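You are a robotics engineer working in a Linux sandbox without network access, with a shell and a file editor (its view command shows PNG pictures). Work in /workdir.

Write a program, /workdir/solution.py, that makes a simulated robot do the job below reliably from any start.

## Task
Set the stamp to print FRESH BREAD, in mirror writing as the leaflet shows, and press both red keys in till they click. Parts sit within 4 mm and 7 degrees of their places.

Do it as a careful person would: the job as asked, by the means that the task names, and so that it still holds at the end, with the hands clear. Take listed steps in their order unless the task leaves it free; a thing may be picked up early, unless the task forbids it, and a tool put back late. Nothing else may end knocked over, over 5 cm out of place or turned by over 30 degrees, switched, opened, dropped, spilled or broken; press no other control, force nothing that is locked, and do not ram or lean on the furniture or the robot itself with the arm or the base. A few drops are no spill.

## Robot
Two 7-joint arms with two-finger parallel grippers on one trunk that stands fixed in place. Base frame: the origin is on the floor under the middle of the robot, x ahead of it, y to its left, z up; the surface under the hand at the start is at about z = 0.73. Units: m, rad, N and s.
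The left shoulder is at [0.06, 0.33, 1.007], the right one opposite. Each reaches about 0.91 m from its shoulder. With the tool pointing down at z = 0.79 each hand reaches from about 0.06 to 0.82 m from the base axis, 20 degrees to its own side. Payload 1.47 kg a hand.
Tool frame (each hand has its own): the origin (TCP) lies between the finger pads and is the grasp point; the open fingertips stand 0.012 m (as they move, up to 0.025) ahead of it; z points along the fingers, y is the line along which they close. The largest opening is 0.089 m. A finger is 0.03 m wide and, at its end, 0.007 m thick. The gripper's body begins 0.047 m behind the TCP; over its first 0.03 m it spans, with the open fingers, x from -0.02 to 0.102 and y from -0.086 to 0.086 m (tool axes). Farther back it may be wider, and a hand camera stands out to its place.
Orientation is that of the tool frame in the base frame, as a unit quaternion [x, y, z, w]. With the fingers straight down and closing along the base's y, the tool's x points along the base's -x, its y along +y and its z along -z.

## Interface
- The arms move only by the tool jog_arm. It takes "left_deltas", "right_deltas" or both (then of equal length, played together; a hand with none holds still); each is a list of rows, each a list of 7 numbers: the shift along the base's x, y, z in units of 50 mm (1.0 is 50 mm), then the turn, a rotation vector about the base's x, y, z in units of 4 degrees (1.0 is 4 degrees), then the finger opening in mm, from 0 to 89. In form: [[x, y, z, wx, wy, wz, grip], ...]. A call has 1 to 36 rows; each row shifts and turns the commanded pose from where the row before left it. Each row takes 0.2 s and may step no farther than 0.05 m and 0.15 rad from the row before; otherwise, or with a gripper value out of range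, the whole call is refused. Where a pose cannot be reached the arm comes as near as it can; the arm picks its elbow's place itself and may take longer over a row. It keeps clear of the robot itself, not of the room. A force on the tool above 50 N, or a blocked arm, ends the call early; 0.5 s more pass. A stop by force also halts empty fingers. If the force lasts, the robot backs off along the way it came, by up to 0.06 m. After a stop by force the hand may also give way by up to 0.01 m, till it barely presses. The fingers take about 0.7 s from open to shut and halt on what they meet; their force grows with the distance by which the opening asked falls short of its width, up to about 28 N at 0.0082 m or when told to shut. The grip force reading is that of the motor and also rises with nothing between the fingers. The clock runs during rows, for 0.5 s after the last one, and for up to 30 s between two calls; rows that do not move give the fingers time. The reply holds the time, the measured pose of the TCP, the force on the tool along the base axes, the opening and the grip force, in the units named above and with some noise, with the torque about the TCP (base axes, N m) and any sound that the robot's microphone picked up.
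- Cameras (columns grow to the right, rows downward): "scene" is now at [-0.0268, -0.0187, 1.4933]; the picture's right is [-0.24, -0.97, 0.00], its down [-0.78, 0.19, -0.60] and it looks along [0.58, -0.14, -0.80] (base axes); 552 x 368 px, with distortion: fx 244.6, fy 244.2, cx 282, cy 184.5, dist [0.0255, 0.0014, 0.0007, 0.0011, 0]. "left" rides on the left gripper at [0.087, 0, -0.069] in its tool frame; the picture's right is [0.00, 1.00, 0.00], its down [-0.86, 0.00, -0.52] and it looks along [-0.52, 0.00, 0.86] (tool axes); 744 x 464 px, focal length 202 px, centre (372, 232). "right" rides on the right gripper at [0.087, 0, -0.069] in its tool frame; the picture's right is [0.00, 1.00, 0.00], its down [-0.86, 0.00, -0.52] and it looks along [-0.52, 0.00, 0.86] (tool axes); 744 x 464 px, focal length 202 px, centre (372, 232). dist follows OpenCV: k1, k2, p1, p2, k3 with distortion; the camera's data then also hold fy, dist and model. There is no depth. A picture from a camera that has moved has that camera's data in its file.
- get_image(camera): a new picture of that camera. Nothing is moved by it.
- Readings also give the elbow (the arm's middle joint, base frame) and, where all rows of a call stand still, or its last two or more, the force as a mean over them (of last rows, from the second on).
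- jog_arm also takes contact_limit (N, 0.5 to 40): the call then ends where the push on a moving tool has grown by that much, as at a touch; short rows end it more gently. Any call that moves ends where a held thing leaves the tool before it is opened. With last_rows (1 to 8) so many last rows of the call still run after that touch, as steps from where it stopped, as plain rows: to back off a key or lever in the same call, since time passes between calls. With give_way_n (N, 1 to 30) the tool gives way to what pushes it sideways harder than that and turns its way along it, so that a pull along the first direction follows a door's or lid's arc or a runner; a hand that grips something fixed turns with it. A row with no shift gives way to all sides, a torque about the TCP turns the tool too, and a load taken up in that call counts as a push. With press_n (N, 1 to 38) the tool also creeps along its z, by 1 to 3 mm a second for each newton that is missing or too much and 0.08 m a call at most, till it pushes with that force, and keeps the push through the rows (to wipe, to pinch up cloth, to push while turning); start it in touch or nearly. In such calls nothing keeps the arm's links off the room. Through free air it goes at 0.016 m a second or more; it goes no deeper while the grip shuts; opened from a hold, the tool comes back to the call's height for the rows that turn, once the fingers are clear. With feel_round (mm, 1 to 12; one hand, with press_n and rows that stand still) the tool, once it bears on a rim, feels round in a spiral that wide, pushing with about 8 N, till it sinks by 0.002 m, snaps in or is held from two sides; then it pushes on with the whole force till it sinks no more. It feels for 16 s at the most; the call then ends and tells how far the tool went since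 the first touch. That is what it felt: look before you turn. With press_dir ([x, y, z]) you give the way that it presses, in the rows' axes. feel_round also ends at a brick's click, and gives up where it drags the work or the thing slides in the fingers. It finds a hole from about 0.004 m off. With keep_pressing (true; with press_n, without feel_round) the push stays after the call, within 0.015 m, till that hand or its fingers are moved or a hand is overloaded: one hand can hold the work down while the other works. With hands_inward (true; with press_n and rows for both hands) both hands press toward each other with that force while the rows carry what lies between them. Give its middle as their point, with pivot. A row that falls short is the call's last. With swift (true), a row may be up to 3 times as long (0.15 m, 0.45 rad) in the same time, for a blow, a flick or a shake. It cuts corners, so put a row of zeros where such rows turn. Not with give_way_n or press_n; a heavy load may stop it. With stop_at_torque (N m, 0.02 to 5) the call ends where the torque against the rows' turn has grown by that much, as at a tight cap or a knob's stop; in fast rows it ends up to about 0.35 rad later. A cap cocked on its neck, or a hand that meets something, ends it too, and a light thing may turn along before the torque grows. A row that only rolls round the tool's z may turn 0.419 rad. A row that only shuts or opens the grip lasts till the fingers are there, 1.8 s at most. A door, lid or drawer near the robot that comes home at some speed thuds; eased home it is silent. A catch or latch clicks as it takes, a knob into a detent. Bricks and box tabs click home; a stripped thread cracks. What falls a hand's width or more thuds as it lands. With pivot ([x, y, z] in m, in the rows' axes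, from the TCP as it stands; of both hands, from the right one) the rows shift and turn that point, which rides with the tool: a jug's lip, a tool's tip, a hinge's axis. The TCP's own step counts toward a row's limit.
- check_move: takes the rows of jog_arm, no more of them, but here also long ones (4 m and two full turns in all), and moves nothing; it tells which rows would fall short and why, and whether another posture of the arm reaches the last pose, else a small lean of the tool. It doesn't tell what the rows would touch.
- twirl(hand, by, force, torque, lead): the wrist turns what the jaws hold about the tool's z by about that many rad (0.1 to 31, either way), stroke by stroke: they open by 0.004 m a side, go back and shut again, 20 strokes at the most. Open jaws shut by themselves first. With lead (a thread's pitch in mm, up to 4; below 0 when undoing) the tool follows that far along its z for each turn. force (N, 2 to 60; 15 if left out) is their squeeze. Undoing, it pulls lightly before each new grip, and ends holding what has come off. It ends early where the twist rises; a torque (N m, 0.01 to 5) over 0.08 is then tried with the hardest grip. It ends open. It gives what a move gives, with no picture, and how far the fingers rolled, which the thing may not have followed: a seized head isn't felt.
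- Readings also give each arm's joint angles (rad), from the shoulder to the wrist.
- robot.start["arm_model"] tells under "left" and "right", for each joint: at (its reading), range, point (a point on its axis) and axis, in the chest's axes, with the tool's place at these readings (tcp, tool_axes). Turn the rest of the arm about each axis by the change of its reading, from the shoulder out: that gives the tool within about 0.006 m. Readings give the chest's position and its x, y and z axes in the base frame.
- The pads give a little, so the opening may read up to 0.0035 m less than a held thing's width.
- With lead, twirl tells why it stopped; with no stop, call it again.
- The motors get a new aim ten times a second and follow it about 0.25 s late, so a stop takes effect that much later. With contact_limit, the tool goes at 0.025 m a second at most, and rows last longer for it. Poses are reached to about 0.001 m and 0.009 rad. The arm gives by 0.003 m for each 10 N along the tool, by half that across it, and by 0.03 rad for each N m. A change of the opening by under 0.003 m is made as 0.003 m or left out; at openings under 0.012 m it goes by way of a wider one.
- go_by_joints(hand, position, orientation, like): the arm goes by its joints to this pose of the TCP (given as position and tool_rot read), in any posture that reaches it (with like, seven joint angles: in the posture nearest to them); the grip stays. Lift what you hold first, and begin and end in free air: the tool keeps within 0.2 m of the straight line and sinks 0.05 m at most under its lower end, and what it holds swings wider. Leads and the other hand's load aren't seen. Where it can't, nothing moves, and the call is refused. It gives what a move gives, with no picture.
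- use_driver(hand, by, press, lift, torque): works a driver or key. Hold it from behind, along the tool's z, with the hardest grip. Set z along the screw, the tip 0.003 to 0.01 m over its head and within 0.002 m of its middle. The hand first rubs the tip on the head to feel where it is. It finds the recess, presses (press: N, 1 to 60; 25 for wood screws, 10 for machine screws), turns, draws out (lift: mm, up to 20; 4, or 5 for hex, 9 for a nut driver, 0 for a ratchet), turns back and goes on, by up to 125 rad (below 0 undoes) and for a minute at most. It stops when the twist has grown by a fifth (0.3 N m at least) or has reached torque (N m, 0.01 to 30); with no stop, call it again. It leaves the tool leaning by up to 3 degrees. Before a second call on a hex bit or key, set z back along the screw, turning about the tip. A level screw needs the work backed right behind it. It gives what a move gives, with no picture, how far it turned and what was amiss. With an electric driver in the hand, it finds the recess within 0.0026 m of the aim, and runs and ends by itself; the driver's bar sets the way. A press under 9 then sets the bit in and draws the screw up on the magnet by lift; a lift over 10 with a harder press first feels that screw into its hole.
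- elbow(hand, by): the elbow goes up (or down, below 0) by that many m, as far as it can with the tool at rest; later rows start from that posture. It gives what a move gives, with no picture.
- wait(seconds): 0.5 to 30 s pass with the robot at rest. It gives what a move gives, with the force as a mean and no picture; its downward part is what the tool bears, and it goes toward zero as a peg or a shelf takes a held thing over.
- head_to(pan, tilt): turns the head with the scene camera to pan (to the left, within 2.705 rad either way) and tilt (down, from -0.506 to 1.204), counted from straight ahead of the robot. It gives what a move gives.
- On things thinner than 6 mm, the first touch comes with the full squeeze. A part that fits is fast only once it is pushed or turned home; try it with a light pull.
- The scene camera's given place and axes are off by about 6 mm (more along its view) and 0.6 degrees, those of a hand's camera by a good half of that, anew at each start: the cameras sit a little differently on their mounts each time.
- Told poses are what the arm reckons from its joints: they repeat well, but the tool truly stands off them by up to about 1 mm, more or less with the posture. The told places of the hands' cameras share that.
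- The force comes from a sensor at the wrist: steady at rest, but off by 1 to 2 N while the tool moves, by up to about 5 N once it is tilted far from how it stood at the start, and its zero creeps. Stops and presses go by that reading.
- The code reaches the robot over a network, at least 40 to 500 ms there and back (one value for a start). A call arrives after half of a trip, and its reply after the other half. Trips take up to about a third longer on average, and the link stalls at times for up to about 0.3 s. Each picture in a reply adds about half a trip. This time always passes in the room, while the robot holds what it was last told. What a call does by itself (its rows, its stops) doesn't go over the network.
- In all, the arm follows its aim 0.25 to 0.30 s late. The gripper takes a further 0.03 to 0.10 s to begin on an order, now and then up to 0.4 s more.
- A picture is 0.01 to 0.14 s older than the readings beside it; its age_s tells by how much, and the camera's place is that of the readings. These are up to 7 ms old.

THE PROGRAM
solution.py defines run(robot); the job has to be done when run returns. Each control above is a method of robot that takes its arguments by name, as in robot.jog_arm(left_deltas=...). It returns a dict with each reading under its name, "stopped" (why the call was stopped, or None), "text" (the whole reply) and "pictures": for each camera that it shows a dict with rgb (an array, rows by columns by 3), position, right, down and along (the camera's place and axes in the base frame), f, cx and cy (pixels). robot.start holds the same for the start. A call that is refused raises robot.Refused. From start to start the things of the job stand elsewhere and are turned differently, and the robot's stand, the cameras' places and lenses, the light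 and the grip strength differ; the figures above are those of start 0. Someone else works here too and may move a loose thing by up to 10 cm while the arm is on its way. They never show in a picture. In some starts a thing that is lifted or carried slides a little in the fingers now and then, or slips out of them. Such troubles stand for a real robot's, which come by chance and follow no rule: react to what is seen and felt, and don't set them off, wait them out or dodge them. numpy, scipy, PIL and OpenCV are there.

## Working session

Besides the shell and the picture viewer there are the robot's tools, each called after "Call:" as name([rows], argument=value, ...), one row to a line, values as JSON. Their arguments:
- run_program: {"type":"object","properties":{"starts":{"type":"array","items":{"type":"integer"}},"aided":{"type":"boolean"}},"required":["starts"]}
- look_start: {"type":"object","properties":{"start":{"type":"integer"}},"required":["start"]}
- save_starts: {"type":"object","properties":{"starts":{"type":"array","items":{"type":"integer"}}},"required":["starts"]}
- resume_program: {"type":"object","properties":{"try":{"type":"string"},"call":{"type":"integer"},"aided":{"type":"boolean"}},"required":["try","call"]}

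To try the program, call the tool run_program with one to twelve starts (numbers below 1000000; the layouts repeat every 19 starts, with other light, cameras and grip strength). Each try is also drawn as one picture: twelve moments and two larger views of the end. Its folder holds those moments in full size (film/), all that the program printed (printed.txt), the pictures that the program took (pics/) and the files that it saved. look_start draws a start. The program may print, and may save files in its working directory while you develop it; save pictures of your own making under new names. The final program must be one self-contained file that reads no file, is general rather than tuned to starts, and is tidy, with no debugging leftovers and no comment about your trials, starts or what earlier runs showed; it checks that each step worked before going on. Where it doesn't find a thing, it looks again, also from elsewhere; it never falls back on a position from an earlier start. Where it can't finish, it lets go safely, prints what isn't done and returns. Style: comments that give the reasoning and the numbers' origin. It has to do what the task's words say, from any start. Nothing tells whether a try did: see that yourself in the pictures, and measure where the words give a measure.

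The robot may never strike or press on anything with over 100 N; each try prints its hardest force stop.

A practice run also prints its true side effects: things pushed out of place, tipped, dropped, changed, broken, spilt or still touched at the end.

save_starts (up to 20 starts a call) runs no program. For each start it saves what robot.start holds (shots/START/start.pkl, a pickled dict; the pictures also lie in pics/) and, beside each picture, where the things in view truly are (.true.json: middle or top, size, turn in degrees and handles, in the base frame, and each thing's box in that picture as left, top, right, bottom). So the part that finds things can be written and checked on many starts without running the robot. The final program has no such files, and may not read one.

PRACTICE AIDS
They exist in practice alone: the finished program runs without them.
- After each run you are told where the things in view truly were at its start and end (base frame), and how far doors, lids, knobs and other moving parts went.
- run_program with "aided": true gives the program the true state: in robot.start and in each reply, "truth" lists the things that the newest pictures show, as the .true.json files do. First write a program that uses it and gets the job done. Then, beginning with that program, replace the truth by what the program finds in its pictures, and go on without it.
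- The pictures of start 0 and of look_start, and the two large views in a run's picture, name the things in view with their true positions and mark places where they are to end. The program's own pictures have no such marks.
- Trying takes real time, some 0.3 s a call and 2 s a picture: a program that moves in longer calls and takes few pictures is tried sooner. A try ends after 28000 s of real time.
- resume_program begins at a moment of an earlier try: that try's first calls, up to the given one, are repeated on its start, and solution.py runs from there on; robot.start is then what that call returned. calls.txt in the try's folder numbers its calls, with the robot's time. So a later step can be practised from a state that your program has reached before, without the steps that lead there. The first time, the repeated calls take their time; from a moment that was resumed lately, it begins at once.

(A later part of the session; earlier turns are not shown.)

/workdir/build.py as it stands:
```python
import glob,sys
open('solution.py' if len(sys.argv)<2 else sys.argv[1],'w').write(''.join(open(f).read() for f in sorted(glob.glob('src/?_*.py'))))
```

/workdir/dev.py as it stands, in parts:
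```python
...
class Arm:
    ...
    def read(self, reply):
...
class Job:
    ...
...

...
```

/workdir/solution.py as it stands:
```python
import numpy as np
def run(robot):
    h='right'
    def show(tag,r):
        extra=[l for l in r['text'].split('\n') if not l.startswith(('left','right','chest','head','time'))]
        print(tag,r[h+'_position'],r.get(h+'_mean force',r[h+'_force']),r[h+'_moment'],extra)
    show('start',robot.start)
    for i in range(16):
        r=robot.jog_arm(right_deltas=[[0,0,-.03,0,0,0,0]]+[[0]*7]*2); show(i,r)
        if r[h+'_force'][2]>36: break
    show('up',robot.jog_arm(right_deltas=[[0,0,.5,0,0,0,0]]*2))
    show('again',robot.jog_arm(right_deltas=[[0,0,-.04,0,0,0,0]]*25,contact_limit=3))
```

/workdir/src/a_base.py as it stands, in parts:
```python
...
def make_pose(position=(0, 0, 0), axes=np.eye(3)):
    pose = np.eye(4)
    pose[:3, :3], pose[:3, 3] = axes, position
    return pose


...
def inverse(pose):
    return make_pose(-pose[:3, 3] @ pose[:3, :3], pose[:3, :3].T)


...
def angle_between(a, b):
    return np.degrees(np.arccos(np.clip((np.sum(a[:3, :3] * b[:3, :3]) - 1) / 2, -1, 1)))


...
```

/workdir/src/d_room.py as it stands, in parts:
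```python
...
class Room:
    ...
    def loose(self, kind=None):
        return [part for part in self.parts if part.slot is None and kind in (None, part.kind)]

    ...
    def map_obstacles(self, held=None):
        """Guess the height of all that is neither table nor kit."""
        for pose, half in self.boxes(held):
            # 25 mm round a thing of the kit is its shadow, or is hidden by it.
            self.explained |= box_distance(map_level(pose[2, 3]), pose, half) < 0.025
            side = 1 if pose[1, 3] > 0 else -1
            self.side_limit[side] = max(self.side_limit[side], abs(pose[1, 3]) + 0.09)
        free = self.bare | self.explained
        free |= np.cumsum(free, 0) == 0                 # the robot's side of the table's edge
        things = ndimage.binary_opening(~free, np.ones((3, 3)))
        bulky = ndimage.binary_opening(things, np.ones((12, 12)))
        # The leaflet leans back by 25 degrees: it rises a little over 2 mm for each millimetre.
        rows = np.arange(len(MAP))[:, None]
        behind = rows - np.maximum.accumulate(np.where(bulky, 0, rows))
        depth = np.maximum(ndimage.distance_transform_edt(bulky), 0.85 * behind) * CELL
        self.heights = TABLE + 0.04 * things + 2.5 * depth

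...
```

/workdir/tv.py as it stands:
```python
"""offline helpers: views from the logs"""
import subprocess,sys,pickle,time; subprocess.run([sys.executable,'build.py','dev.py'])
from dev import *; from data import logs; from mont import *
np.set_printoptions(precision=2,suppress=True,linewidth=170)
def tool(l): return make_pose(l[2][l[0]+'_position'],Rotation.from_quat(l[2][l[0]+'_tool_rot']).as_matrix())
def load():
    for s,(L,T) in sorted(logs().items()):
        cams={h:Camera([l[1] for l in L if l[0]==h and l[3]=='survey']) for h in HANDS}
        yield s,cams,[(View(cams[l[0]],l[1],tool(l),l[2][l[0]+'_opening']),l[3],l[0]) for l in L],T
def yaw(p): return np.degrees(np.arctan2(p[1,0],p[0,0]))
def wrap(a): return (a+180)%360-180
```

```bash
            bends = [(start + (goal - start) * share + bow).clip(JOINT_LOW, JOINT_HIGH)
                     for share in (0.2, 0.8) if attempt]
            legs = list(itertools.pairwise([start, *bends, goal]))
            way = np.concatenate([np.linspace(a, b, 2 + int(np.abs(b - a).max() / 0.06)) for a, b in legs])
            if np.all(self.room.intrusions(arm, way, other, other.joints) <= allowed):
                # go_by_joints refuses wide swings, so no leg turns an arm joint by over 1 rad.
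                return [joints for a, b in legs for joints in
                        np.linspace(a, b, 2 + int(np.abs((b - a) * (1, 1, 1, 1, 1, 1, 0.3)).max()))[1:]]
EOF
cat > src/f_job.py <<'EOF'


# ---------------------------------------------------------------------------------------------
# The job
# ---------------------------------------------------------------------------------------------
TOUCH = 4                       # N: twice the wrist sensor's error in motion
HARDEST_PRESS = 35              # N: push fits take up to 30 N
# Where each camera looks straight down from (x, y to its own side), and the tool's yaw there.
# The fingers hide a part of each picture, so the nearest one is taken the other way round.
SURVEY = ((0.72, 0.22, 180), (0.52, 0.22, 180), (0.40, 0.22, 0))
SURVEY_HEIGHT = TABLE + 0.25


class Stuck(Exception):
    """The job can't go on."""


def sight_lines(bearings, tilt):
    """Directions toward a camera that is tilted away from straight above to these bearings."""
    return [(turned('z', bearing) @ turned('y', tilt))[:3, 2] for bearing in bearings]


# From straight above if possible, else from the robot's side.
FROM_ABOVE = sight_lines([0], 0) + sight_lines([180], 20) + sight_lines([180, 135, 225], 35)


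class Job:
    def __init__(self, robot):
        self.arms = [Arm(robot, hand) for hand in HANDS]
        self.room = Room()
        self.planner = Planner(self.room, self.arms)
        # Each row is filled from its closed end and then locked, as on the leaflet.
        self.steps = [(kind, word, slot_pose(y, index)) for word, y in ROWS
                      for index, kind in enumerate([*reversed(word), 'key'])]

    def run(self):
        self.survey()
        while self.steps:
            kind, _, slot = self.steps[0]
            part = self.bring(kind, slot)
            if kind == 'key':
                self.press(part)
            del self.steps[0]
        self.inspect()

    # -- moving --------------------------------------------------------------------------------
    def travel(self, arm, goal):
        """Go to a posture through free air, with the other arm out of the way."""
        if goal is not PARK:
            self.travel(self.planner.other(arm), PARK)
        for attempt in range(6):
            if np.abs(arm.joints - goal).max() < 0.05:
                return
            route = self.planner.route(arm, goal, first_try=2 * attempt)
            if route and all(arm.swing_to(joints) for joints in route):
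                return
        raise Stuck(f'the {arm.hand} arm found no way')

    @staticmethod
    def rise(arm):
        """Go straight up to the hover height; a press leaves the arm's aim low, hence twice."""
        for _ in range(2):
            if arm.pose[2, 3] < HOVER - 3 * MM:
                arm.jog(hover(arm.pose))

    def lower(self, arm, pose, grip=None):
        """Line up above a pose and feel down to it.  Returns how far above it the tool stopped."""
        arm.jog(raised(pose, arm.pose[2, 3] - pose[2, 3]), grip)
        arm.jog(pose, contact_limit=TOUCH)
        return arm.pose[2, 3] - pose[2, 3]

    def let_go(self, arm):
        opening, arm.held = arm.held.width(arm.grasp) + OPEN_BY, None
        arm.set_grip(opening)
        self.rise(arm)

    # -- looking -------------------------------------------------------------------------------
    @staticmethod
    def look(arm):
        if not arm.held and arm.grip != WIDE:
            arm.set_grip(WIDE)
        return View(arm.camera, *arm.snapshot())

    def look_at(self, point, directions=FROM_ABOVE):
        """A list with one view of a point, or an empty one if no camera gets there."""
        if not (choice := self.planner.lookout(point, directions)):
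            return []
        self.travel(*choice)
        return [self.look(choice[0])]

    def survey(self, shift=(0, 0)):
        """Look all over the table, calibrate the cameras if need be, and take stock."""
        views = []
        for arm in sorted(self.arms, key=lambda arm: -arm.side * arm.pose[1, 3]):
            self.travel(arm, PARK)
            arm.set_grip(WIDE)
        for arm in self.arms:
            shots = []
            for x, y, yaw in SURVEY:
                eye = make_pose((x + shift[0], (y + shift[1]) * arm.side, SURVEY_HEIGHT))
                pose = eye @ turned('z', yaw + 90) @ turned('x', 180) @ inverse(NOMINAL_MOUNT)
                if len(joints := self.planner.free_postures(arm, pose)):
                    self.travel(arm, joints[0])
                    shots.append(arm.snapshot())
            if shots and not (arm.camera and arm.camera.trusted):
                arm.camera = Camera([picture for picture, _, _ in shots])
            views += [View(arm.camera, *shot) for shot in shots]
        for view in views:
            self.room.bare |= bare_table(view)
        self.room.locate_stamp(views)
        self.room.take_stock(views)

    def find(self, kind):
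        """The loose parts of a kind, looking again from elsewhere while there is none."""
        for shift in ((-0.03, 0.09), (-0.02, -0.1), (0, 0), None):
            if self.room.stamp is not None and self.room.loose(kind):
                return self.room.loose(kind)
            if shift:
                self.survey(shift)
        raise Stuck('the stamp was not found' if self.room.stamp is None else f'no {kind} was found')

    def settle_doubt(self, key):
        """Look along a key from both ends, or as near to that as the arms get, and read it anew."""
        middle, views = key.pose[:3, 3], []
        length = np.degrees(np.arctan2(key.pose[1, 1], key.pose[0, 1]))
        for end in (length, length + 180):
            views += self.look_at(middle, sight_lines(end + np.array([0, 25, -25, 50, -50]), 40))
        misfit, seen = read_key(views, middle)
        if misfit < 1.2:
            key.pose, key.doubtful = seen.pose, False
        else:
            self.room.parts.remove(key)

    # -- handling ------------------------------------------------------------------------------
    def bring(self, kind, slot):
        """Get a part of that kind into a slot, by as many moves as it takes."""
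        for _ in range(15):
            parts = self.find(kind)
            if doubtful := [part for part in parts if part.doubtful]:
                self.settle_doubt(doubtful[0])
                continue
            part, arm, grasp, joints = self.choose(parts, slot)
            if self.pick_up(part, arm, grasp, joints) and self.deliver(arm, slot):
                return part
        raise Stuck(f'the {kind} could not be brought to its place')

    def choose(self, parts, slot):
        """The part that takes the fewest stops, and how to pick it up."""
        parts = sorted(parts, key=lambda part: distance(part.pose, self.room.stamp))
        for most, part in itertools.product((0, 1, 3), parts):
            if choice := self.planner.pick(part, slot, most):
                return (part, *choice)
        raise Stuck(f'no hand can get at the {parts[0].kind}')

    def pick_up(self, part, arm, grasp, joints):
        """Returns whether the part is in the hand; if not, the room is up to date again."""
        self.travel(arm, joints)
        view = self.look(arm)
        self.room.take_stock([view])
        if part not in self.room.parts:
            return False
        if part.kind != 'key':
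            # This is the closest look so far, so it has the last word on the letter.
            _, seen = read_letter([view], view, apply(part.pose, ink_middle(part.kind)))
            if seen.kind and (seen.kind != part.kind or angle_between(seen.pose, part.pose) > 20):
                part.kind, part.pose = seen.kind, seen.pose
                return False
        pose, width = part.pose @ grasp, part.width(grasp)
        if not self.room.hand_fits(pose, width + OPEN_BY, part, 1 * MM):
            return False
        self.lower(arm, pose, width + OPEN_BY)
        if distance(arm.pose, pose) < 2.5 * MM:
            arm.set_grip(0)
            # The pads give, so the opening may read up to 3.5 mm less than the part's width.
            if -4 * MM < arm.opening - width < 2 * MM:
                arm.held, arm.grasp = part, grasp
                self.rise(arm)
                return True
            arm.set_grip(width + OPEN_BY)
        self.planner.failed.append((arm, pose))
        self.rise(arm)
        self.room.take_stock([self.look(arm)])
        return False

    def deliver(self, arm, slot):
        """Put the held part into its slot, or else on the table.  Returns whether it is in."""
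        part, fewest = arm.held, 0
        for _ in range(6):
            if not self.still_holds(arm):
                return False
            if not (choice := self.planner.place(arm, slot, fewest)):
                break
            rest, joints, is_slot = choice
            self.travel(arm, joints)
            if not self.still_holds(arm):
                return False
            view = self.look(arm)
            self.measure_grasp(arm, view)
            if is_slot:
                if not self.room.locate_stamp([view]):
                    raise Stuck('the stamp was lost from sight')
                rest = self.room.stamp @ slot
            self.room.take_stock([view], part)
            pose = rest @ arm.grasp
            if (distance(hover(pose), arm.pose) > 0.02
                    or not self.room.hand_fits(pose, part.width(arm.grasp) + OPEN_BY, part, 0.2 * MM)):
                continue
            if not is_slot:
                if self.lower(arm, raised(pose, -0.5 * MM)) < 6 * MM:
                    self.let_go(arm)
                    part.pose = rest
                    self.room.take_stock([self.look(arm)])
                    return False
                self.planner.failed.append((arm, pose))
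                self.rise(arm)
            elif self.insert(arm, slot):
                return True
            else:
                fewest = 1
        raise Stuck(f'the {part.kind} could not be put down')

    def still_holds(self, arm):
        """Whether the part is still in the fingers; if not, look for it below."""
        if arm.opening > arm.held.width(arm.grasp) - 5 * MM:
            return True
        self.room.parts.remove(arm.held)
        arm.held = None
        self.room.take_stock([self.look(arm)])
        return False

    @staticmethod
    def measure_grasp(arm, view):
        """See how the part sits between the pads: it can slide along them and turn on them."""
        part, spread, axes = arm.held, (3, 0, 3, 0, 5, 0), arm.pose[:3, :3]
        if part.kind == 'key':
            outlines = red_outlines([view], part.pose[:3, 3])
            misfit, pose = fit_outline(outlines, part, spread, axes) if outlines else (np.inf, None)
            seen = misfit < 1
        else:
            likeness, pose = fit_letter([view], part.kind, part.pose, spread, axes)
            seen = likeness > 0.75
        if seen:
            part.pose, arm.grasp = pose, inverse(pose) @ arm.pose

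    def insert(self, arm, slot):
        """Lower the held part into its channel.  Returns whether it went in."""
        part, seat = arm.held, self.room.stamp @ slot
        entry = 0 if part.kind == 'key' else ENTRY
        # The channel leaves about 1.5 mm either way; a part that misses it stops 12 mm early.
        for aside in (0, 1.5, -1.5, 3, -3):
            pose = seat @ make_pose((entry, aside * MM, 0)) @ arm.grasp
            if self.lower(arm, raised(pose, -0.5 * MM)) < 6 * MM:
                if entry:
                    arm.jog(make_pose(-(entry + 0.3 * MM) * seat[:3, 0]) @ arm.pose)
                self.let_go(arm)
                part.slot, part.pose = slot, seat
                return True
            arm.jog(raised(arm.pose, 8 * MM))
        self.rise(arm)
        return False

    def press(self, key):
        """Press a key with the shut fingertips, harder and harder till it clicks."""
        for _ in range(3):
            if not (choice := self.planner.press(key)):
                break
            arm, touch, joints = choice
            self.travel(arm, joints)
            self.room.locate_stamp([self.look(arm)])
            pose = key.pose @ touch
            arm.set_grip(0)
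            idle = arm.force[2]
            self.lower(arm, pose)
            # The arm gives about 1 mm for each 1.5 N, so each of these steps adds some 3 N.
            for _ in range(20):
                if 'snap' in arm.text or arm.force[2] - idle > HARDEST_PRESS:
                    break
                arm.play([[0, 0, -2 * MM / 0.05, 0, 0, 0, 0]] + [[0] * 7] * 2)
            clicked = 'snap' in arm.text
            self.rise(arm)
            if clicked:
                return
            self.planner.failed.append((arm, pose))
        raise Stuck('the key did not click')

    def inspect(self):
        """Read the finished stamp."""
        views = self.look_at(raised(self.room.stamp, RAIL)[:3, 3])
        self.room.locate_stamp(views)
        for part in self.room.parts:
            if part.slot is not None and part.kind != 'key':
                likeness, pose = fit_letter(views, part.kind, part.pose)
                if likeness < 0.7 or distance(pose, part.pose) > 4 * MM or angle_between(pose, part.pose) > 7:
                    print(f'The {part.kind} does not seem to sit right.')

    def withdraw(self):
        for arm in self.arms:
            self.rise(arm)
            self.travel(arm, PARK)


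def run(robot):
    job = Job(robot)
    try:
        job.run()
    except Stuck as reason:
        print(f'Stopped: {reason}.  Not done:', ', '.join(f'{kind} of {word}' for kind, word, _ in job.steps))
    job.withdraw()
EOF
python3 - <<'EOF'
s=open('/workdir/src/b_vision.py').read()
s=s.replace('''def read_letter(views, view, middle):''','''def ink_middle(letter):
    """The middle of a letter's ink in its block's frame."""
    row, column = ndimage.center_of_mass(INK[letter])
    return np.array([(column - 79.5) / 4 * MM, (row - 79.5) / 4 * MM, FACE[0, 2]])


def read_letter(views, view, middle):''')
s=s.replace('''        row, column = ndimage.center_of_mass(ink)
        centre = np.array([(column - 79.5) / 4 * MM, (row - 79.5) / 4 * MM, FACE[0, 2]])
        seen =''','''        centre = ink_middle(letter)
        seen =''')
open('/workdir/src/b_vision.py','w').write(s)
EOF
cat > t7.py <<'EOF'
# offline: room from logged survey views, then plan the whole job symbolically
from tv import *
import dev
class R:
    start=pickle.load(open('shots/0/start.pkl','rb'))
ims=[]
for s,cams,V,T in load():
    if len(sys.argv)>1 and str(s) not in sys.argv[1:]: continue
    sv=[v for v,t,h in V if t=='survey']
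    job=Job(R); room=job.room; t0=time.time()
    for a in job.arms: a.joints=PARK.copy()
    for v in sv: room.bare|=bare_table(v)
    room.locate_stamp(sv); room.take_stock(sv)
    print('START',s,''.join(sorted(p.kind[0]+'?'*p.doubtful for p in room.parts)),round(time.time()-t0,1))
    im=cv2.applyColorMap(np.uint8(np.clip((room.heights-TABLE)/.3,0,1)*255),cv2.COLORMAP_JET)[...,::-1].copy()
    for p in room.parts: cv2.circle(im,tuple(np.int32((p.pose[:2,3]-MAP_ORIGIN)/CELL)[::-1]),3,(255,255,255),-1)
    ims.append(im[::-1,::-1])
    out=[]
    for kind,word,slot in job.steps:
        t0=time.time(); d=kind+':'
        try:
            for i in range(5):
                if not room.loose(kind): d+='MISSING'; break
                part,arm,grasp,j=job.choose(room.loose(kind),slot)
                lean=lambda p:int(round(-np.degrees(np.arcsin(p[2,0]))))
                d+=arm.hand[0]+str(lean(part.pose@grasp))
                arm.joints=j; job.planner.other(arm).joints=PARK.copy(); arm.held,arm.grasp,arm.opening=part,grasp,part.width(grasp)
                rest,j,is_slot=job.planner.place(arm,slot); r=job.planner.route(arm,j); d+='>%d[%s] '%(lean(rest@grasp),len(r) if r else 'NOROUTE')
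                arm.joints=j; arm.held=None; part.pose=rest
                if is_slot:
                    part.slot=slot
                    if kind=='key':
                        c=job.planner.press(part); d+='P'+(c[0].hand[0]+str(lean(part.pose@c[1])) if c else 'NONE')
                    break
        except Stuck as e: d+='STUCK'
        out.append(d+('(%.0fs)'%(time.time()-t0) if time.time()-t0>2 else ''))
    print('   ',' '.join(out))
mont(ims,3,'v/a.png')
EOF
time python3 t7.py
```

```text
START 0 ABDEEFHNPRRSk 2.4
    H:r0>0[1]  S:r0>0[1]  E:r-10>-10[1]  R:r0>0[1]  F:l10>10[1] r0>0[1]  key:l-60>30[2] r0>0[2] Pr0 D:r0>0[1]  A:r0>0[1]  E:r0>0[1]  R:r0>0[1]  B:r-10>-10[1]  key:MISSING
START 1 ABDEEFHNPRRSkk? 2.3
    H:l-20>-20[4]  S:l-20>-20[2]  E:l0>0[2]  R:l0>0[2]  F:l-10>-10[1]  key:r30>-60[4] l0>0[1] Pl0 D:r0>0[1]  A:r-60>-60[2] r0>0[1]  E:r0>0[2]  R:l0>0[1]  B:r-10>-10[1]  key:r0>0[1] l30>-60[4] l0>0[1] Pl0
START 2 ABDEEFHNPRRSkk 2.7
    H:r-10>-10[1]  S:r0>0[1]  E:r0>0[1]  R:r0>0[1]  F:l10>10[2] r0>0[1]  key:r-60>30[4] r0>0[1] Pr0 D:r0>0[2]  A:r0>0[2]  E:l-20>-20[2]  R:l10>10[1] r0>0[1]  B:r0>0[1]  key:l0>0[1] l30>-60[2] l0>0[2] Pr0
START 4 ABDEEFHNPRRSkk? 2.4
    H:l0>0[1]  S:l0>0[1]  E:l0>0[2]  R:l0>0[1]  F:l0>0[1]  key:r30>-60[4] l0>0[1] Pl0 D:r0>0[1]  A:r0>0[2]  E:r-10>-10[1]  R:l0>0[2]  B:r0>0[1]  key:l0>0[1] l30>-60[2] l0>0[2] Pl0Traceback (most recent call last):
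  File "/workdir/t7.py", line 14, in <module>
    print('START',s,''.join(sorted(p.kind[0]+'?'*p.doubtful for p in room.parts)),round(time.time()-t0,1))
                            ~~~~~~^^^^^^^^^^^^^^^^^^^^^^^^^^^^^^^^^^^^^^^^^^^^^^
  File "/workdir/t7.py", line 14, in <genexpr>
    print('START',s,''.join(sorted(p.kind[0]+'?'*p.doubtful for p in room.parts)),round(time.time()-t0,1))
                                             ~~~^~~~~~~~~~~
TypeError: can't multiply sequence by non-int of type 'numpy.bool'

real	0m20.858s
user	0m19.187s
sys	0m1.134s
```

```bash
cd /workdir && sed -i "s/'?'\*p.doubtful/'?'*int(p.doubtful)/" t7.py && time python3 t7.py 5 6 8 13 15 17
```

```text
START 5 ABDEEFHNPRRSk?k? 2.6
    H:r-20>-20[1]  S:l0>0[1]  E:l0>0[1]  R:l0>0[2]  F:l0>0[2]  key:r30>-60[4] r0>0[2] Pr0 D:l0>0[1]  A:r0>0[1]  E:r0>0[1]  R:l-60>-60[3] r0>0[1]  B:r0>0[1]  key:r10>10[1] r30>-60[3] r0>0[1] Pr0
START 6 ABDEEFHNPRRSkk 2.5
    H:r0>0[1]  S:l0>0[1]  E:r0>0[1]  R:r0>0[1]  F:r-10>-10[1]  key:l-60>30[2] r0>0[2] Pr0 D:r0>0[2]  A:r20>20[2]  E:r0>0[2]  R:l0>0[2]  B:r-20>-20[3]  key:r0>0[2] r30>-60[2] r0>0[2] Pr0
START 8 ABDEEFHNPRSkk 2.7
    H:r0>0[2]  S:l-20>-20[2]  E:r0>0[2]  R:l0>0[2]  F:l0>0[2]  key:r-60>30[3] r0>0[1] Pl0 D:r0>0[1]  A:r10>10[2]  E:r0>0[1]  R:MISSING B:r-10>-10[1]  key:l0>0[2] l30>-60[1] l0>0[1] Pl0
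START 13 ABDEEFHNPRRSkk 2.5
    H:r0>0[1]  S:l0>0[1]  E:r0>0[1]  R:r-10>-10[1]  F:r0>0[1]  key:r0>0[1] l30>-60[2] l0>0[1] Pl0 D:r0>0[1]  A:r0>0[1]  E:r-60>-60[3] l0>0[2]  R:l-10>-10[1]  B:r0>0[2]  key:l-10>-10[2] l30>-60[2] l0>0[1] Pl0
START 15 ABDEEFHNPRRSkk? 2.5
    H:r0>0[2]  S:r0>0[1]  E:r0>0[1]  R:r0>0[1]  F:r0>0[2]  key:r-60>30[1] r0>0[1] Pr0 D:r0>0[2]  A:r0>0[2]  E:r-20>-20[3] r0>0[2]  R:l-10>-10[1]  B:r0>0[1]  key:l0>0[1] l-60>30[2] l0>0[1] Pl0
START 17 ABDEEFHNPRRSkk? 2.5
    H:l0>0[2]  S:l0>0[2]  E:l0>0[1]  R:l0>0[1]  F:l0>0[1]  key:l0>0[1] l30>-60[4] l0>0[1] Pl0 D:l0>0[2]  A:l-10>-10[2]  E:r0>0[1]  R:l0>0[2]  B:r0>0[1]  key:l0>0[1] l30>-60[2] l0>0[1] Pl0
real	0m27.168s
user	0m26.115s
sys	0m0.802s
```

View /workdir/v/a.png

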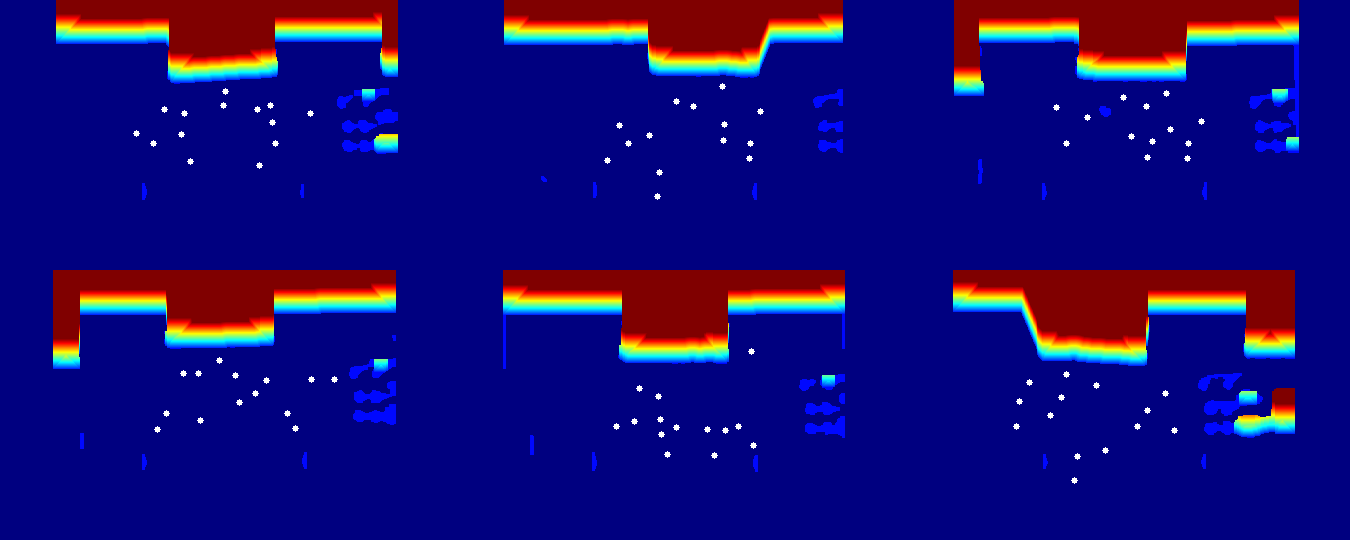

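```bash
cd /workdir && sed -i 's/TABLE + 0.04 \* things + 2.5 \* depth/TABLE + 0.06 * things + 2.5 * depth/' src/d_room.py && cat > debug_tail.py <<'EOF'


# ======== development only ========
import pickle, time, traceback
_LOG = open('log.txt', 'w'); _SHOTS = []; _STATE = {'truth': None, 'n': 0, 't': 0}
np.set_printoptions(precision=1, suppress=True, linewidth=200)
def _log(*a): print('[%d %.0f]' % (_STATE['n'], _STATE['t']), *a, file=_LOG, flush=True)
def _yaw(p): return np.degrees(np.arctan2(p[1, 0], p[0, 0]))
def _p(p): return '(%.0f %.0f %.0f|%.0f l%.0f)' % (*p[:3, 3] * 1e3, _yaw(p), -np.degrees(np.arcsin(np.clip(p[2, 0], -1, 1))))
def _rel(a, b):
    d = inverse(a) @ b
    return np.r_[d[:3, 3] * 1e3, Rotation.from_matrix(d[:3, :3]).as_rotvec(degrees=True)]
class _Robot:
    def __init__(s, r): s.r = r; s.start = r.start; s.Refused = r.Refused
    def __getattr__(s, name):
        def call(**k):
            try: r = getattr(s.r, name)(**k)
            except s.r.Refused as e:
                _log('REFUSED', name, str(e)[:150]); raise
            _STATE['n'] += 1; _STATE['t'] = r.get('time', _STATE['t'])
            if r.get('truth'): _STATE['truth'] = r['truth']
            extra = [l for l in r['text'].split('\n') if l and not l.startswith(('left', 'right', 'chest', 'head', 'time'))]
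            if name != 'get_image' and (r['stopped'] or extra): _log('  ', name, r['stopped'], [e[:140] for e in extra if e != r['stopped']][:3] if not r['stopped'] else [e for e in extra if 'heard' in e])
            return r
        return call
def _wrap(cls, name, before=None, after=None):
    raw = cls.__dict__[name]; static = isinstance(raw, staticmethod); f = raw.__func__ if static else raw
    def g(*a, **k):
        c = before(*a, **k) if before else None
        r = f(*a, **k)
        if after: after(c, r, *a, **k)
        return r
    setattr(cls, name, staticmethod(g) if static else g)
def _inv(room): return ''.join(sorted(p.kind[0] + '?' * int(p.doubtful) for p in room.loose()))
def _err(part):
    if not _STATE['truth']: return ''
    T = [t for t in _STATE['truth'] if ('key' if part.kind == 'key' else 'letter %s ' % part.kind.lower()) in t['name']]
    if not T: return 'notruth'
    t = min(T, key=lambda t: np.linalg.norm(np.array(t['centre']) - part.pose[:3, 3]))
    return 'err %s yaw %.0f' % ((part.pose[:3, 3] - t['centre']) * 1e3, (_yaw(part.pose) - t['yaw'] + 180) % 360 - 180)
def _shot(c, r, arm):
    _SHOTS.append(dict(n=_STATE['n'], hand=arm.hand, pose=arm.pose, opening=arm.opening, truth=_STATE['truth'], held=arm.held and (arm.held.kind, arm.grasp),
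                       pic={k: v for k, v in r[0].items() if k != 'rgb'}, png=cv2.imencode('.png', r[0]['rgb'])[1]))
_wrap(Arm, 'snapshot', after=_shot)
_wrap(Job, 'survey', after=lambda c, r, j, *a: _log('survey', _inv(j.room), j.room.stamp is not None and _p(j.room.stamp), [a.camera.trusted for a in j.arms]))
_wrap(Room, 'take_stock', before=lambda room, *a: list(room.parts), after=lambda c, r, room, *a: c and c != room.parts and _log('  STOCK gone', [p.kind + _p(p.pose) for p in c if p not in room.parts], 'new', [p.kind + _p(p.pose) for p in room.parts if p not in c]))
_wrap(Room, 'locate_stamp', before=lambda room, v: room.stamp, after=lambda c, r, room, v: c is not None and _log('  stamp', r, _rel(c, room.stamp)[[0, 1, 5]]))
_wrap(Job, 'pick_up', before=lambda j, part, arm, grasp, q: _log('pick', part.kind, arm.hand, _p(part.pose), _p(part.pose @ grasp)), after=lambda c, r, j, part, arm, *a: _log('  picked' if r else '  NOT PICKED', '%.1f' % (arm.opening * 1e3)))
_wrap(Job, 'measure_grasp', before=lambda arm, v: arm.grasp, after=lambda c, r, arm, v: _log('  grasp', 'UNSEEN' if c is arm.grasp else _rel(inverse(c), inverse(arm.grasp))[[0, 2, 4]], _err(arm.held), _p(arm.pose)))
_wrap(Job, 'lower', after=lambda c, r, j, arm, pose, *a: _log('  lower %.1f' % (r * 1e3), (arm.pose[:2, 3] - pose[:2, 3]) * 1e3, 'F', arm.force))
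_wrap(Job, 'insert', after=lambda c, r, *a: _log('  inserted' if r else '  NOT INSERTED'))
_wrap(Job, 'press', after=lambda c, r, *a: _log('pressed'))
_wrap(Job, 'settle_doubt', before=lambda j, k: k.pose, after=lambda c, r, j, k: _log('doubt', k.doubtful, '%.0f' % angle_between(c, k.pose)))
_wrap(Job, 'still_holds', after=lambda c, r, *a: r or _log('  DROPPED'))
_wrap(Arm, 'swing_to', after=lambda c, r, arm, q: r or _log('  SWING FAILED', q, arm.joints))
_run = run
def run(robot):
    t0 = time.time()
    try: _run(_Robot(robot))
    except Exception: _log(traceback.format_exc()); print('CRASH', traceback.format_exc()[-400:])
    finally:
        _log('end cpu %.0f real %.0f' % (time.process_time(), time.time() - t0)); pickle.dump(_SHOTS, open('shots.pkl', 'wb'))
EOF
cat > mk.sh <<'EOF'
#!/bin/bash
cd /workdir && python3 build.py && cat debug_tail.py >> solution.py && python3 -c "import ast;ast.parse(open('solution.py').read())"
EOF
chmod +x mk.sh && ./mk.sh
```

```text
(no output)
```

Call:
run_program(starts=[0], aided=true)

```text
start 0: the program ran to its end; ended at 328 s after 180 calls; force stops 0; side effects: none; picture: runs/012_start0/film.png
truly, at the start (base frame, m): word stamp middle [0.609, -0.062, 0.749], turned -87.0 degrees; letter h block middle [0.692, -0.378, 0.744], turned 71.0 degrees; letter s block middle [0.668, -0.225, 0.744], turned 133.0 degrees; letter e block middle [0.63, -0.398, 0.744], turned 166.0 degrees; letter r block middle [0.506, -0.048, 0.744], turned -49.0 degrees; letter f block middle [0.735, 0.129, 0.744], turned -127.0 degrees; letter d block middle [0.587, -0.235, 0.744], turned -158.0 degrees; letter a block middle [0.589, -0.471, 0.744], turned -41.0 degrees; letter e block middle [0.718, -0.004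, 0.744], turned -158.0 degrees; letter r block middle [0.4, 0.009, 0.744], turned 153.0 degrees; letter b block middle [0.73, -0.055, 0.744], turned 71.0 degrees; red lock key middle [0.407, -0.333, 0.738], turned 175.0 degrees; red lock key middle [0.544, 0.076, 0.738], turned -150.0 degrees; letter n block middle [0.555, -0.302, 0.744], turned -1.0 degrees; letter p block middle [0.555, 0.184, 0.744], turned -84.0 degrees
truly, at the end (base frame, m): word stamp middle [0.609, -0.062, 0.749], turned -87.0 degrees; letter h block middle [0.48, -0.155, 0.744], turned -90.0 degrees; letter s block middle [0.668, -0.225, 0.744], turned 133.0 degrees; letter e block middle [0.63, -0.398, 0.744], turned 166.0 degrees; letter r block middle [0.506, -0.048, 0.744], turned -49.0 degrees; letter f block middle [0.735, 0.129, 0.744], turned -127.0 degrees; letter d block middle [0.587, -0.235, 0.744], turned -158.0 degrees; letter a block middle [0.589, -0.471, 0.744], turned -41.0 degrees; letter e block middle [0.718, -0.004, 0.744], turned -158.0 degrees; letter r block middle [0.4, 0.009, 0.744], turned 153.0 degrees; letter b block middle [0.73, -0.055, 0.744], turned 71.0 degrees; red lock key middle [0.407, -0.333, 0.738], turned 175.0 degrees; red lock key middle [0.544, 0.076, 0.738], turned -150.0 degrees; letter n block middle [0.555, -0.302, 0.744], turned -1.0 degrees; letter p block middle [0.555, 0.184, 0.744], turned -84.0 degrees; brass bearing middle [0.545, -0.595, 0.742], turned -85.0 degrees
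Stopped: the H could not be brought to its place.  Not done: H of FRESH, S of FRESH, E of FRESH, R of FRESH, F of FRESH, key of FRESH, D of BREAD, A of BREAD, E of BREAD, R of BREAD, B of BREAD, key of BREAD
```

```bash
cd /workdir; head -40 runs/012_start0/log.txt; tail -2 runs/012_start0/log.txt
```

```text
[23 39] survey ABDEEFHNPRRSkk (609 -62 730|-87 l-0) [np.True_, np.True_]
[23 39] pick H right (692 -378 743|-109 l-0) (690 -384 769|71 l0)
[25 45]   NOT PICKED 88.8
[25 45] pick H right (692 -377 743|72 l-0) (694 -371 769|-108 l0)
[29 56]   lower -0.2 [-0.2  0.2] F [-0.1 -0.1 -0.4]
[34 62]   STOCK gone ['H(692 -376 743|72 l-0)'] new ['H(664 -457 743|64 l-0)']
[34 62]   NOT PICKED 88.8
[34 62] pick H right (664 -457 743|64 l-0) (667 -452 769|64 l0)
[36 66]   NOT PICKED 88.8
[36 66] pick H right (664 -458 743|-115 l-0) (661 -463 769|65 l0)
[39 72]   lower 0.1 [ 0.  -0.5] F [ 0.   0.3 -0.2]
[41 75]   picked 30.0
[43 77]   grasp [-4.7  3.9  4.7] err [0.6 3.5 3.1] yaw 180 (633 -10 855|93 l0)
[43 77]   stamp True [ 0.6  1.2 -0. ]
[46 83]   grasp [ 0.1  0.3 -0.6] err [-0.1 -4.2  2.6] yaw -180 (480 -151 855|-90 l5)
[48 88]    jog_arm stopped in row 4 (right hand): the force on the tool changed by as much as was asked; the commanded pose now lies on the row's line, as far along as the tool got []
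[48 88]   lower 4.7 [ 0.1 -0. ] F [-0.2  0.1  0. ]
[52 93] pick H right (481 -155 743|89 l-0) (481 -149 769|-91 l0)
[56 100]   lower 0.2 [-0.1 -0.2] F [ 0.2  0.2 -0.4]
[58 103]   picked 30.0
[60 107]   grasp [-3.   2.7  4.6] err [-0.4  2.9  2.1] yaw 180 (634 -11 855|93 l-0)
[60 107]   stamp True [-1.  -0.9 -0.1]
[63 113]   grasp [-0.   0.2 -1.4] err [ 0.3 -2.2  2.2] yaw 180 (479 -173 854|-90 l5)
[65 119]    jog_arm stopped in row 4 (right hand): the force on the tool changed by as much as was asked; the commanded pose now lies on the row's line, as far along as the tool got []
[65 119]   lower 3.6 [ 0.5 -0.2] F [ 0.3 -0.2  0.4]
[69 123] pick H right (480 -176 743|90 l-0) (480 -170 769|-90 l0)
[73 130]   lower -0.4 [0.  0.5] F [-0.1 -0.1 -0.3]
[75 133]   picked 30.0
[77 137]   grasp [-2.7  2.5  4.9] err [-0.3  1.9  1.8] yaw -179 (633 -10 855|93 l-0)
[77 137]   stamp True [ 0.3 -0.1  0.1]
[80 143]   grasp [-1.5  1.6 -1.8] err [-0.4 -3.5  2.8] yaw -180 (480 -173 855|-90 l5)
[82 149]    jog_arm stopped in row 4 (right hand): the force on the tool changed by as much as was asked; the commanded pose now lies on the row's line, as far along as the tool got []
[82 149]   lower 4.5 [-0.7  0.3] F [ 0.  -0.2  0.5]
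[86 153] pick H right (479 -175 743|90 l-0) (479 -169 769|-90 l0)
[90 161]   lower 0.1 [-0.8 -0.6] F [ 0.3  0.3 -0.3]
[92 164]   picked 30.0
[95 169]   grasp [-3.4  2.5  4. ] err [0.5 3.8 3.6] yaw 180 (633 -10 856|93 l0)
[95 169]   stamp True [-0.1  0.6  0. ]
[97 173]   grasp [ 0.8 -0.4 -0. ] err [-0.3 -2.1  1.9] yaw -180 (480 -152 855|-90 l4)
[99 179]    jog_arm stopped in row 4 (right hand): the force on the tool changed by as much as was asked; the commanded pose now lies on the row's line, as far along as the tool got []
[175 320]   lower 4.7 [0.2 0.2] F [0.6 0.  0.1]
[180 328] end cpu 11 real 123
```

```bash
cd /workdir && python3 - <<'EOF'
s=open('src/f_job.py').read()
s=s.replace("part, spread, axes = arm.held, (3, 0, 3, 0, 5, 0), arm.pose[:3, :3]","part, spread, axes = arm.held, (0, 0, 3, 0, 0, 0), np.eye(3)")
s=s.replace("            part.pose, arm.grasp = pose, inverse(pose) @ arm.pose\n","            return pose\n")
s=s.replace("if seen.kind and (seen.kind != part.kind or angle_between(seen.pose, part.pose) > 20):","if seen.kind and (seen.kind != part.kind or angle_between(seen.pose, part.pose) > 20 and seen.kind != 'H'):")
open('src/f_job.py','w').write(s)
s=open('debug_tail.py').read()
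s=s.replace("""'UNSEEN' if c is arm.grasp else _rel(inverse(c), inverse(arm.grasp))[[0, 2, 4]], _err(arm.held)""","""'UNSEEN' if r is None else _rel(arm.held.pose, r)[[0, 2, 4]], _err(arm.held)""")
s=s.replace("""return 'err %s yaw %.0f' % ((part.pose[:3, 3] - t['centre']) * 1e3, (_yaw(part.pose) - t['yaw'] + 180) % 360 - 180)""","""return 'true-est %s yaw %.0f tilt %s' % (-(part.pose[:3, 3] - t['centre']) @ part.pose[:3, :3] * 1e3, (_yaw(part.pose) - t['yaw'] + 180) % 360 - 180, t.get('tilt'))""")
open('debug_tail.py','w').write(s)
EOF
python3 -c "
import json;print(json.load(open('/workdir/shots/0/pics/000_right.true.json')))" | cut -c1-900; ./mk.sh
```

```text
{'time_s': 0.0, 'things': [{'name': 'word stamp', 'centre': [0.609, -0.062, 0.749], 'size': [0.166, 0.112, 0.038], 'yaw': -87.0, 'tilt': 0, 'foot_top_z': [0.73, 0.768], 'box': [406, 230, 483, 276]}, {'name': 'letter h block', 'centre': [0.692, -0.378, 0.744], 'size': [0.024, 0.03, 0.027], 'yaw': 71.0, 'tilt': 0, 'foot_top_z': [0.73, 0.757], 'box': [310, 269, 323, 285]}, {'name': 'letter s block', 'centre': [0.668, -0.225, 0.744], 'size': [0.024, 0.03, 0.027], 'yaw': 133.0, 'tilt': 0, 'foot_top_z': [0.73, 0.757], 'box': [367, 262, 381, 279]}, {'name': 'letter e block', 'centre': [0.63, -0.398, 0.744], 'size': [0.024, 0.03, 0.027], 'yaw': 166.0, 'tilt': 0, 'foot_top_z': [0.73, 0.757], 'box': [297, 251, 312, 266]}, {'name': 'letter r block', 'centre': [0.506, -0.048, 0.744], 'size': [0.024, 0.03, 0.027], 'yaw': -49.0, 'tilt': 0, 'foot_top_z': [0.73, 0.757], 'box': [446, 204, 466, 225]}, {'n
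```

Call:
run_program(starts=[0,1,2,3], aided=true)

```text
start 0: the program ran to its end; ended at 362 s after 202 calls; force stops 0; side effects: ws fresh e is still touched; picture: runs/013_start0/film.png
truly, at the start (base frame, m): word stamp middle [0.609, -0.062, 0.749], turned -87.0 degrees; letter h block middle [0.692, -0.378, 0.744], turned 71.0 degrees; letter s block middle [0.668, -0.225, 0.744], turned 133.0 degrees; letter e block middle [0.63, -0.398, 0.744], turned 166.0 degrees; letter r block middle [0.506, -0.048, 0.744], turned -49.0 degrees; letter f block middle [0.735, 0.129, 0.744], turned -127.0 degrees; letter d block middle [0.587, -0.235, 0.744], turned -158.0 degrees; letter a block middle [0.589, -0.471, 0.744], turned -41.0 degrees; letter e block middle [0.718, -0.004, 0.744], turned -158.0 degrees; letter r block middle [0.4, 0.009, 0.744], turned 153.0 degrees; letter b block middle [0.73, -0.055, 0.744], turned 71.0 degrees; red lock key middle [0.407, -0.333, 0.738], turned 175.0 degrees; red lock key middle [0.544, 0.076, 0.738], turned -150.0 degrees; letter n block middle [0.555, -0.302, 0.744], turned -1.0 degrees; letter p block middle [0.555, 0.184, 0.744], turned -84.0 degrees
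truly, at the end (base frame, m): word stamp middle [0.609, -0.061, 0.749], turned -87.0 degrees; letter h block middle [0.633, -0.003, 0.77], turned 93.0 degrees; letter s block middle [0.634, -0.027, 0.77], turned -87.0 degrees; letter e block middle [0.384, -0.33, 1.028], turned 180.0 degrees; letter r block middle [0.636, -0.075, 0.77], turned -87.0 degrees; letter f block middle [0.637, -0.099, 0.77], turned -87.0 degrees; letter d block middle [0.581, -0.005, 0.77], turned -87.0 degrees; letter a block middle [0.582, -0.029, 0.77], turned -87.0 degrees; letter e block middle [0.635, -0.051, 0.77], turned -87.0 degrees; letter r block middle [0.4, 0.009, 0.744], turned 153.0 degrees; letter b block middle [0.73, -0.055, 0.744], turned 72.0 degrees; red lock key middle [0.407, -0.333, 0.738], turned 175.0 degrees; red lock key middle [0.638, -0.12, 0.768], turned -86.0 degrees; letter n block middle [0.555, -0.302, 0.744], turned -1.0 degrees; letter p block middle [0.555, 0.184, 0.744], turned -84.0 degrees; brass bearing middle [0.545, -0.595, 0.742], turned -85.0 degrees
Stopped: the stamp was lost from sight.  Not done: E of BREAD, R of BREAD, B of BREAD, key of BREAD

start 1: the program ran to its end; ended at 404 s after 234 calls; force stops 0; side effects: none; picture: runs/013_start1/film.png
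truly, at the start (base frame, m): word stamp middle [0.573, 0.201, 0.749], turned -18.0 degrees; letter h block middle [0.48, -0.259, 0.744], turned 78.0 degrees; letter s block middle [0.773, 0.167, 0.744], turned 63.0 degrees; letter e block middle [0.477, -0.096, 0.744], turned 92.0 degrees; letter r block middle [0.737, 0.321, 0.744], turned 36.0 degrees; letter f block middle [0.779, 0.23, 0.744], turned -116.0 degrees; letter d block middle [0.669, -0.242, 0.744], turned -95.0 degrees; letter a block middle [0.833, 0.071, 0.744], turned -175.0 degrees; letter e block middle [0.725, 0.234, 0.744], turned 21.0 degrees; letter r block middle [0.627, 0.404, 0.744], turned 53.0 degrees; letter b block middle [0.731, -0.137, 0.744], turned 56.0 degrees; red lock key middle [0.772, -0.277, 0.738], turned 65.0 degrees; red lock key middle [0.642, 0.047, 0.738], turned 127.0 degrees; letter p block middle [0.655, 0.334, 0.744], turned -84.0 degrees; letter n block middle [0.655, -0.152, 0.744], turned -1.0 degrees
truly, at the end (base frame, m): word stamp middle [0.576, 0.201, 0.749], turned -18.0 degrees; letter h block middle [0.53, 0.244, 0.77], turned -19.0 degrees; letter s block middle [0.553, 0.236, 0.77], turned -19.0 degrees; letter e block middle [0.477, -0.096, 0.744], turned 92.0 degrees; letter r block middle [0.598, 0.221, 0.77], turned -19.0 degrees; letter f block middle [0.621, 0.213, 0.77], turned -19.0 degrees; letter d block middle [0.669, -0.242, 0.744], turned -95.0 degrees; letter a block middle [0.833, 0.071, 0.744], turned -175.0 degrees; letter e block middle [0.575, 0.229, 0.77], turned -19.0 degrees; letter r block middle [0.627, 0.404, 0.744], turned 53.0 degrees; letter b block middle [0.731, -0.137, 0.744], turned 56.0 degrees; red lock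 key middle [0.772, -0.277, 0.738], turned 65.0 degrees; red lock key middle [0.641, 0.207, 0.768], turned -18.0 degrees; letter p block middle [0.655, 0.334, 0.744], turned -84.0 degrees; brass bearing middle [0.645, -0.445, 0.742], turned -85.0 degrees; brass bearing middle [0.645, -0.51, 0.742], turned -95.0 degrees
Stopped: the key did not click.  Not done: key of FRESH, D of BREAD, A of BREAD, E of BREAD, R of BREAD, B of BREAD, key of BREAD

start 2: the program ran to its end; ended at 474 s after 266 calls; force stops 0; side effects: ws bread e is still touched; picture: runs/013_start2/film.png
truly, at the start (base frame, m): word stamp middle [0.692, -0.117, 0.749], turned -160.0 degrees; letter h block middle [0.556, -0.039, 0.744], turned -111.0 degrees; letter s block middle [0.571, 0.078, 0.744], turned -143.0 degrees; letter e block middle [0.761, -0.287, 0.744], turned 104.0 degrees; letter r block middle [0.767, 0.113, 0.744], turned -119.0 degrees; letter f block middle [0.736, 0.013, 0.744], turned 54.0 degrees; letter d block middle [0.486, 0.088, 0.744], turned 148.0 degrees; letter a block middle [0.574, -0.351, 0.744], turned -179.0 degrees; letter e block middle [0.607, 0.22, 0.744], turned 90.0 degrees; letter r block middle [0.646, 0.078, 0.744], turned -171.0 degrees; letter b block middle [0.476, -0.037, 0.744], turned -28.0 degrees; red lock key middle [0.557, -0.124, 0.738], turned -5.0 degrees; red lock key middle [0.708, 0.184, 0.738], turned 129.0 degrees; letter p block middle [0.555, 0.234, 0.744], turned -84.0 degrees; letter n block middle [0.555, -0.252, 0.744], turned -1.0 degrees
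truly, at the end (base frame, m): word stamp middle [0.692, -0.116, 0.749], turned -158.0 degrees; letter h block middle [0.754, -0.118, 0.77], turned -158.0 degrees; letter s block middle [0.732, -0.127, 0.77], turned -158.0 degrees; letter e block middle [0.71, -0.136, 0.77], turned -158.0 degrees; letter r block middle [0.767, 0.113, 0.744], turned -119.0 degrees; letter f block middle [0.665, -0.154, 0.77], turned -158.0 degrees; letter d block middle [0.735, -0.07, 0.77], turned -158.0 degrees; letter a block middle [0.712, -0.08, 0.77], turned -158.0 degrees; letter e block middle [0.382, 0.329, 1.021], turned -179.0 degrees; letter r block middle [0.687, -0.146, 0.77], turned -158.0 degrees; letter b block middle [0.476, -0.037, 0.744], turned -28.0 degrees; red lock key middle [0.645, -0.162, 0.768], turned -158.0 degrees; red lock key middle [0.708, 0.184, 0.738], turned 129.0 degrees; letter n block middle [0.555, -0.252, 0.744], turned -1.0 degrees; letter p block middle [0.555, 0.234, 0.744], turned -84.0 degrees; brass bearing middle [0.545, -0.545, 0.742], turned -85.0 degrees
Stopped: the stamp was lost from sight.  Not done: E of BREAD, R of BREAD, B of BREAD, key of BREAD

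start 3: the program ran to its end; ended at 440 s after 210 calls; force stops 0; side effects: ws bread e is still touched; picture: runs/013_start3/film.png
truly, at the start (base frame, m): word stamp middle [0.596, 0.064, 0.749], turned -86.0 degrees; letter h block middle [0.466, 0.136, 0.744], turned 30.0 degrees; letter s block middle [0.616, 0.193, 0.744], turned -166.0 degrees; letter e block middle [0.588, -0.057, 0.744], turned -128.0 degrees; letter r block middle [0.489, -0.079, 0.744], turned -22.0 degrees; letter f block middle [0.494, 0.423, 0.744], turned -130.0 degrees; letter d block middle [0.731, -0.191, 0.744], turned -53.0 degrees; letter a block middle [0.456, -0.156, 0.744], turned -23.0 degrees; letter e block middle [0.645, 0.309, 0.744], turned -92.0 degrees; letter r block middle [0.71, 0.143, 0.744], turned 119.0 degrees; letter b block middle [0.697, 0.269, 0.744], turned -92.0 degrees; red lock key middle [0.443, -0.007, 0.738], turned -169.0 degrees; red lock key middle [0.723, -0.009, 0.738], turned -129.0 degrees; letter p block middle [0.555, 0.334, 0.744], turned -84.0 degrees; letter n block middle [0.555, -0.152, 0.744], turned -1.0 degrees
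truly, at the end (base frame, m): word stamp middle [0.596, 0.065, 0.749], turned -85.0 degrees; letter h block middle [0.618, 0.123, 0.77], turned -85.0 degrees; letter s block middle [0.619, 0.099, 0.77], turned -85.0 degrees; letter e block middle [0.621, 0.075, 0.77], turned -85.0 degrees; letter r block middle [0.489, -0.079, 0.744], turned -22.0 degrees; letter f block middle [0.626, 0.027, 0.77], turned -86.0 degrees; letter d block middle [0.566, 0.119, 0.77], turned -85.0 degrees; letter a block middle [0.568, 0.095, 0.77], turned -85.0 degrees; letter e block middle [0.385, 0.33, 1.028], turned -180.0 degrees; letter r block middle [0.623, 0.051, 0.77], turned -85.0 degrees; letter b block middle [0.697, 0.269, 0.744], turned -92.0 degrees; red lock key middle [0.443, -0.007, 0.738], turned -169.0 degrees; red lock key middle [0.627, 0.006, 0.768], turned 95.0 degrees; letter p block middle [0.555, 0.334, 0.744], turned -84.0 degrees; brass bearing middle [0.545, -0.445, 0.742], turned -85.0 degrees; brass bearing middle [0.545, -0.51, 0.742], turned -95.0 degrees
Stopped: the E could not be put down.  Not done: E of BREAD, R of BREAD, B of BREAD, key of BREAD
```

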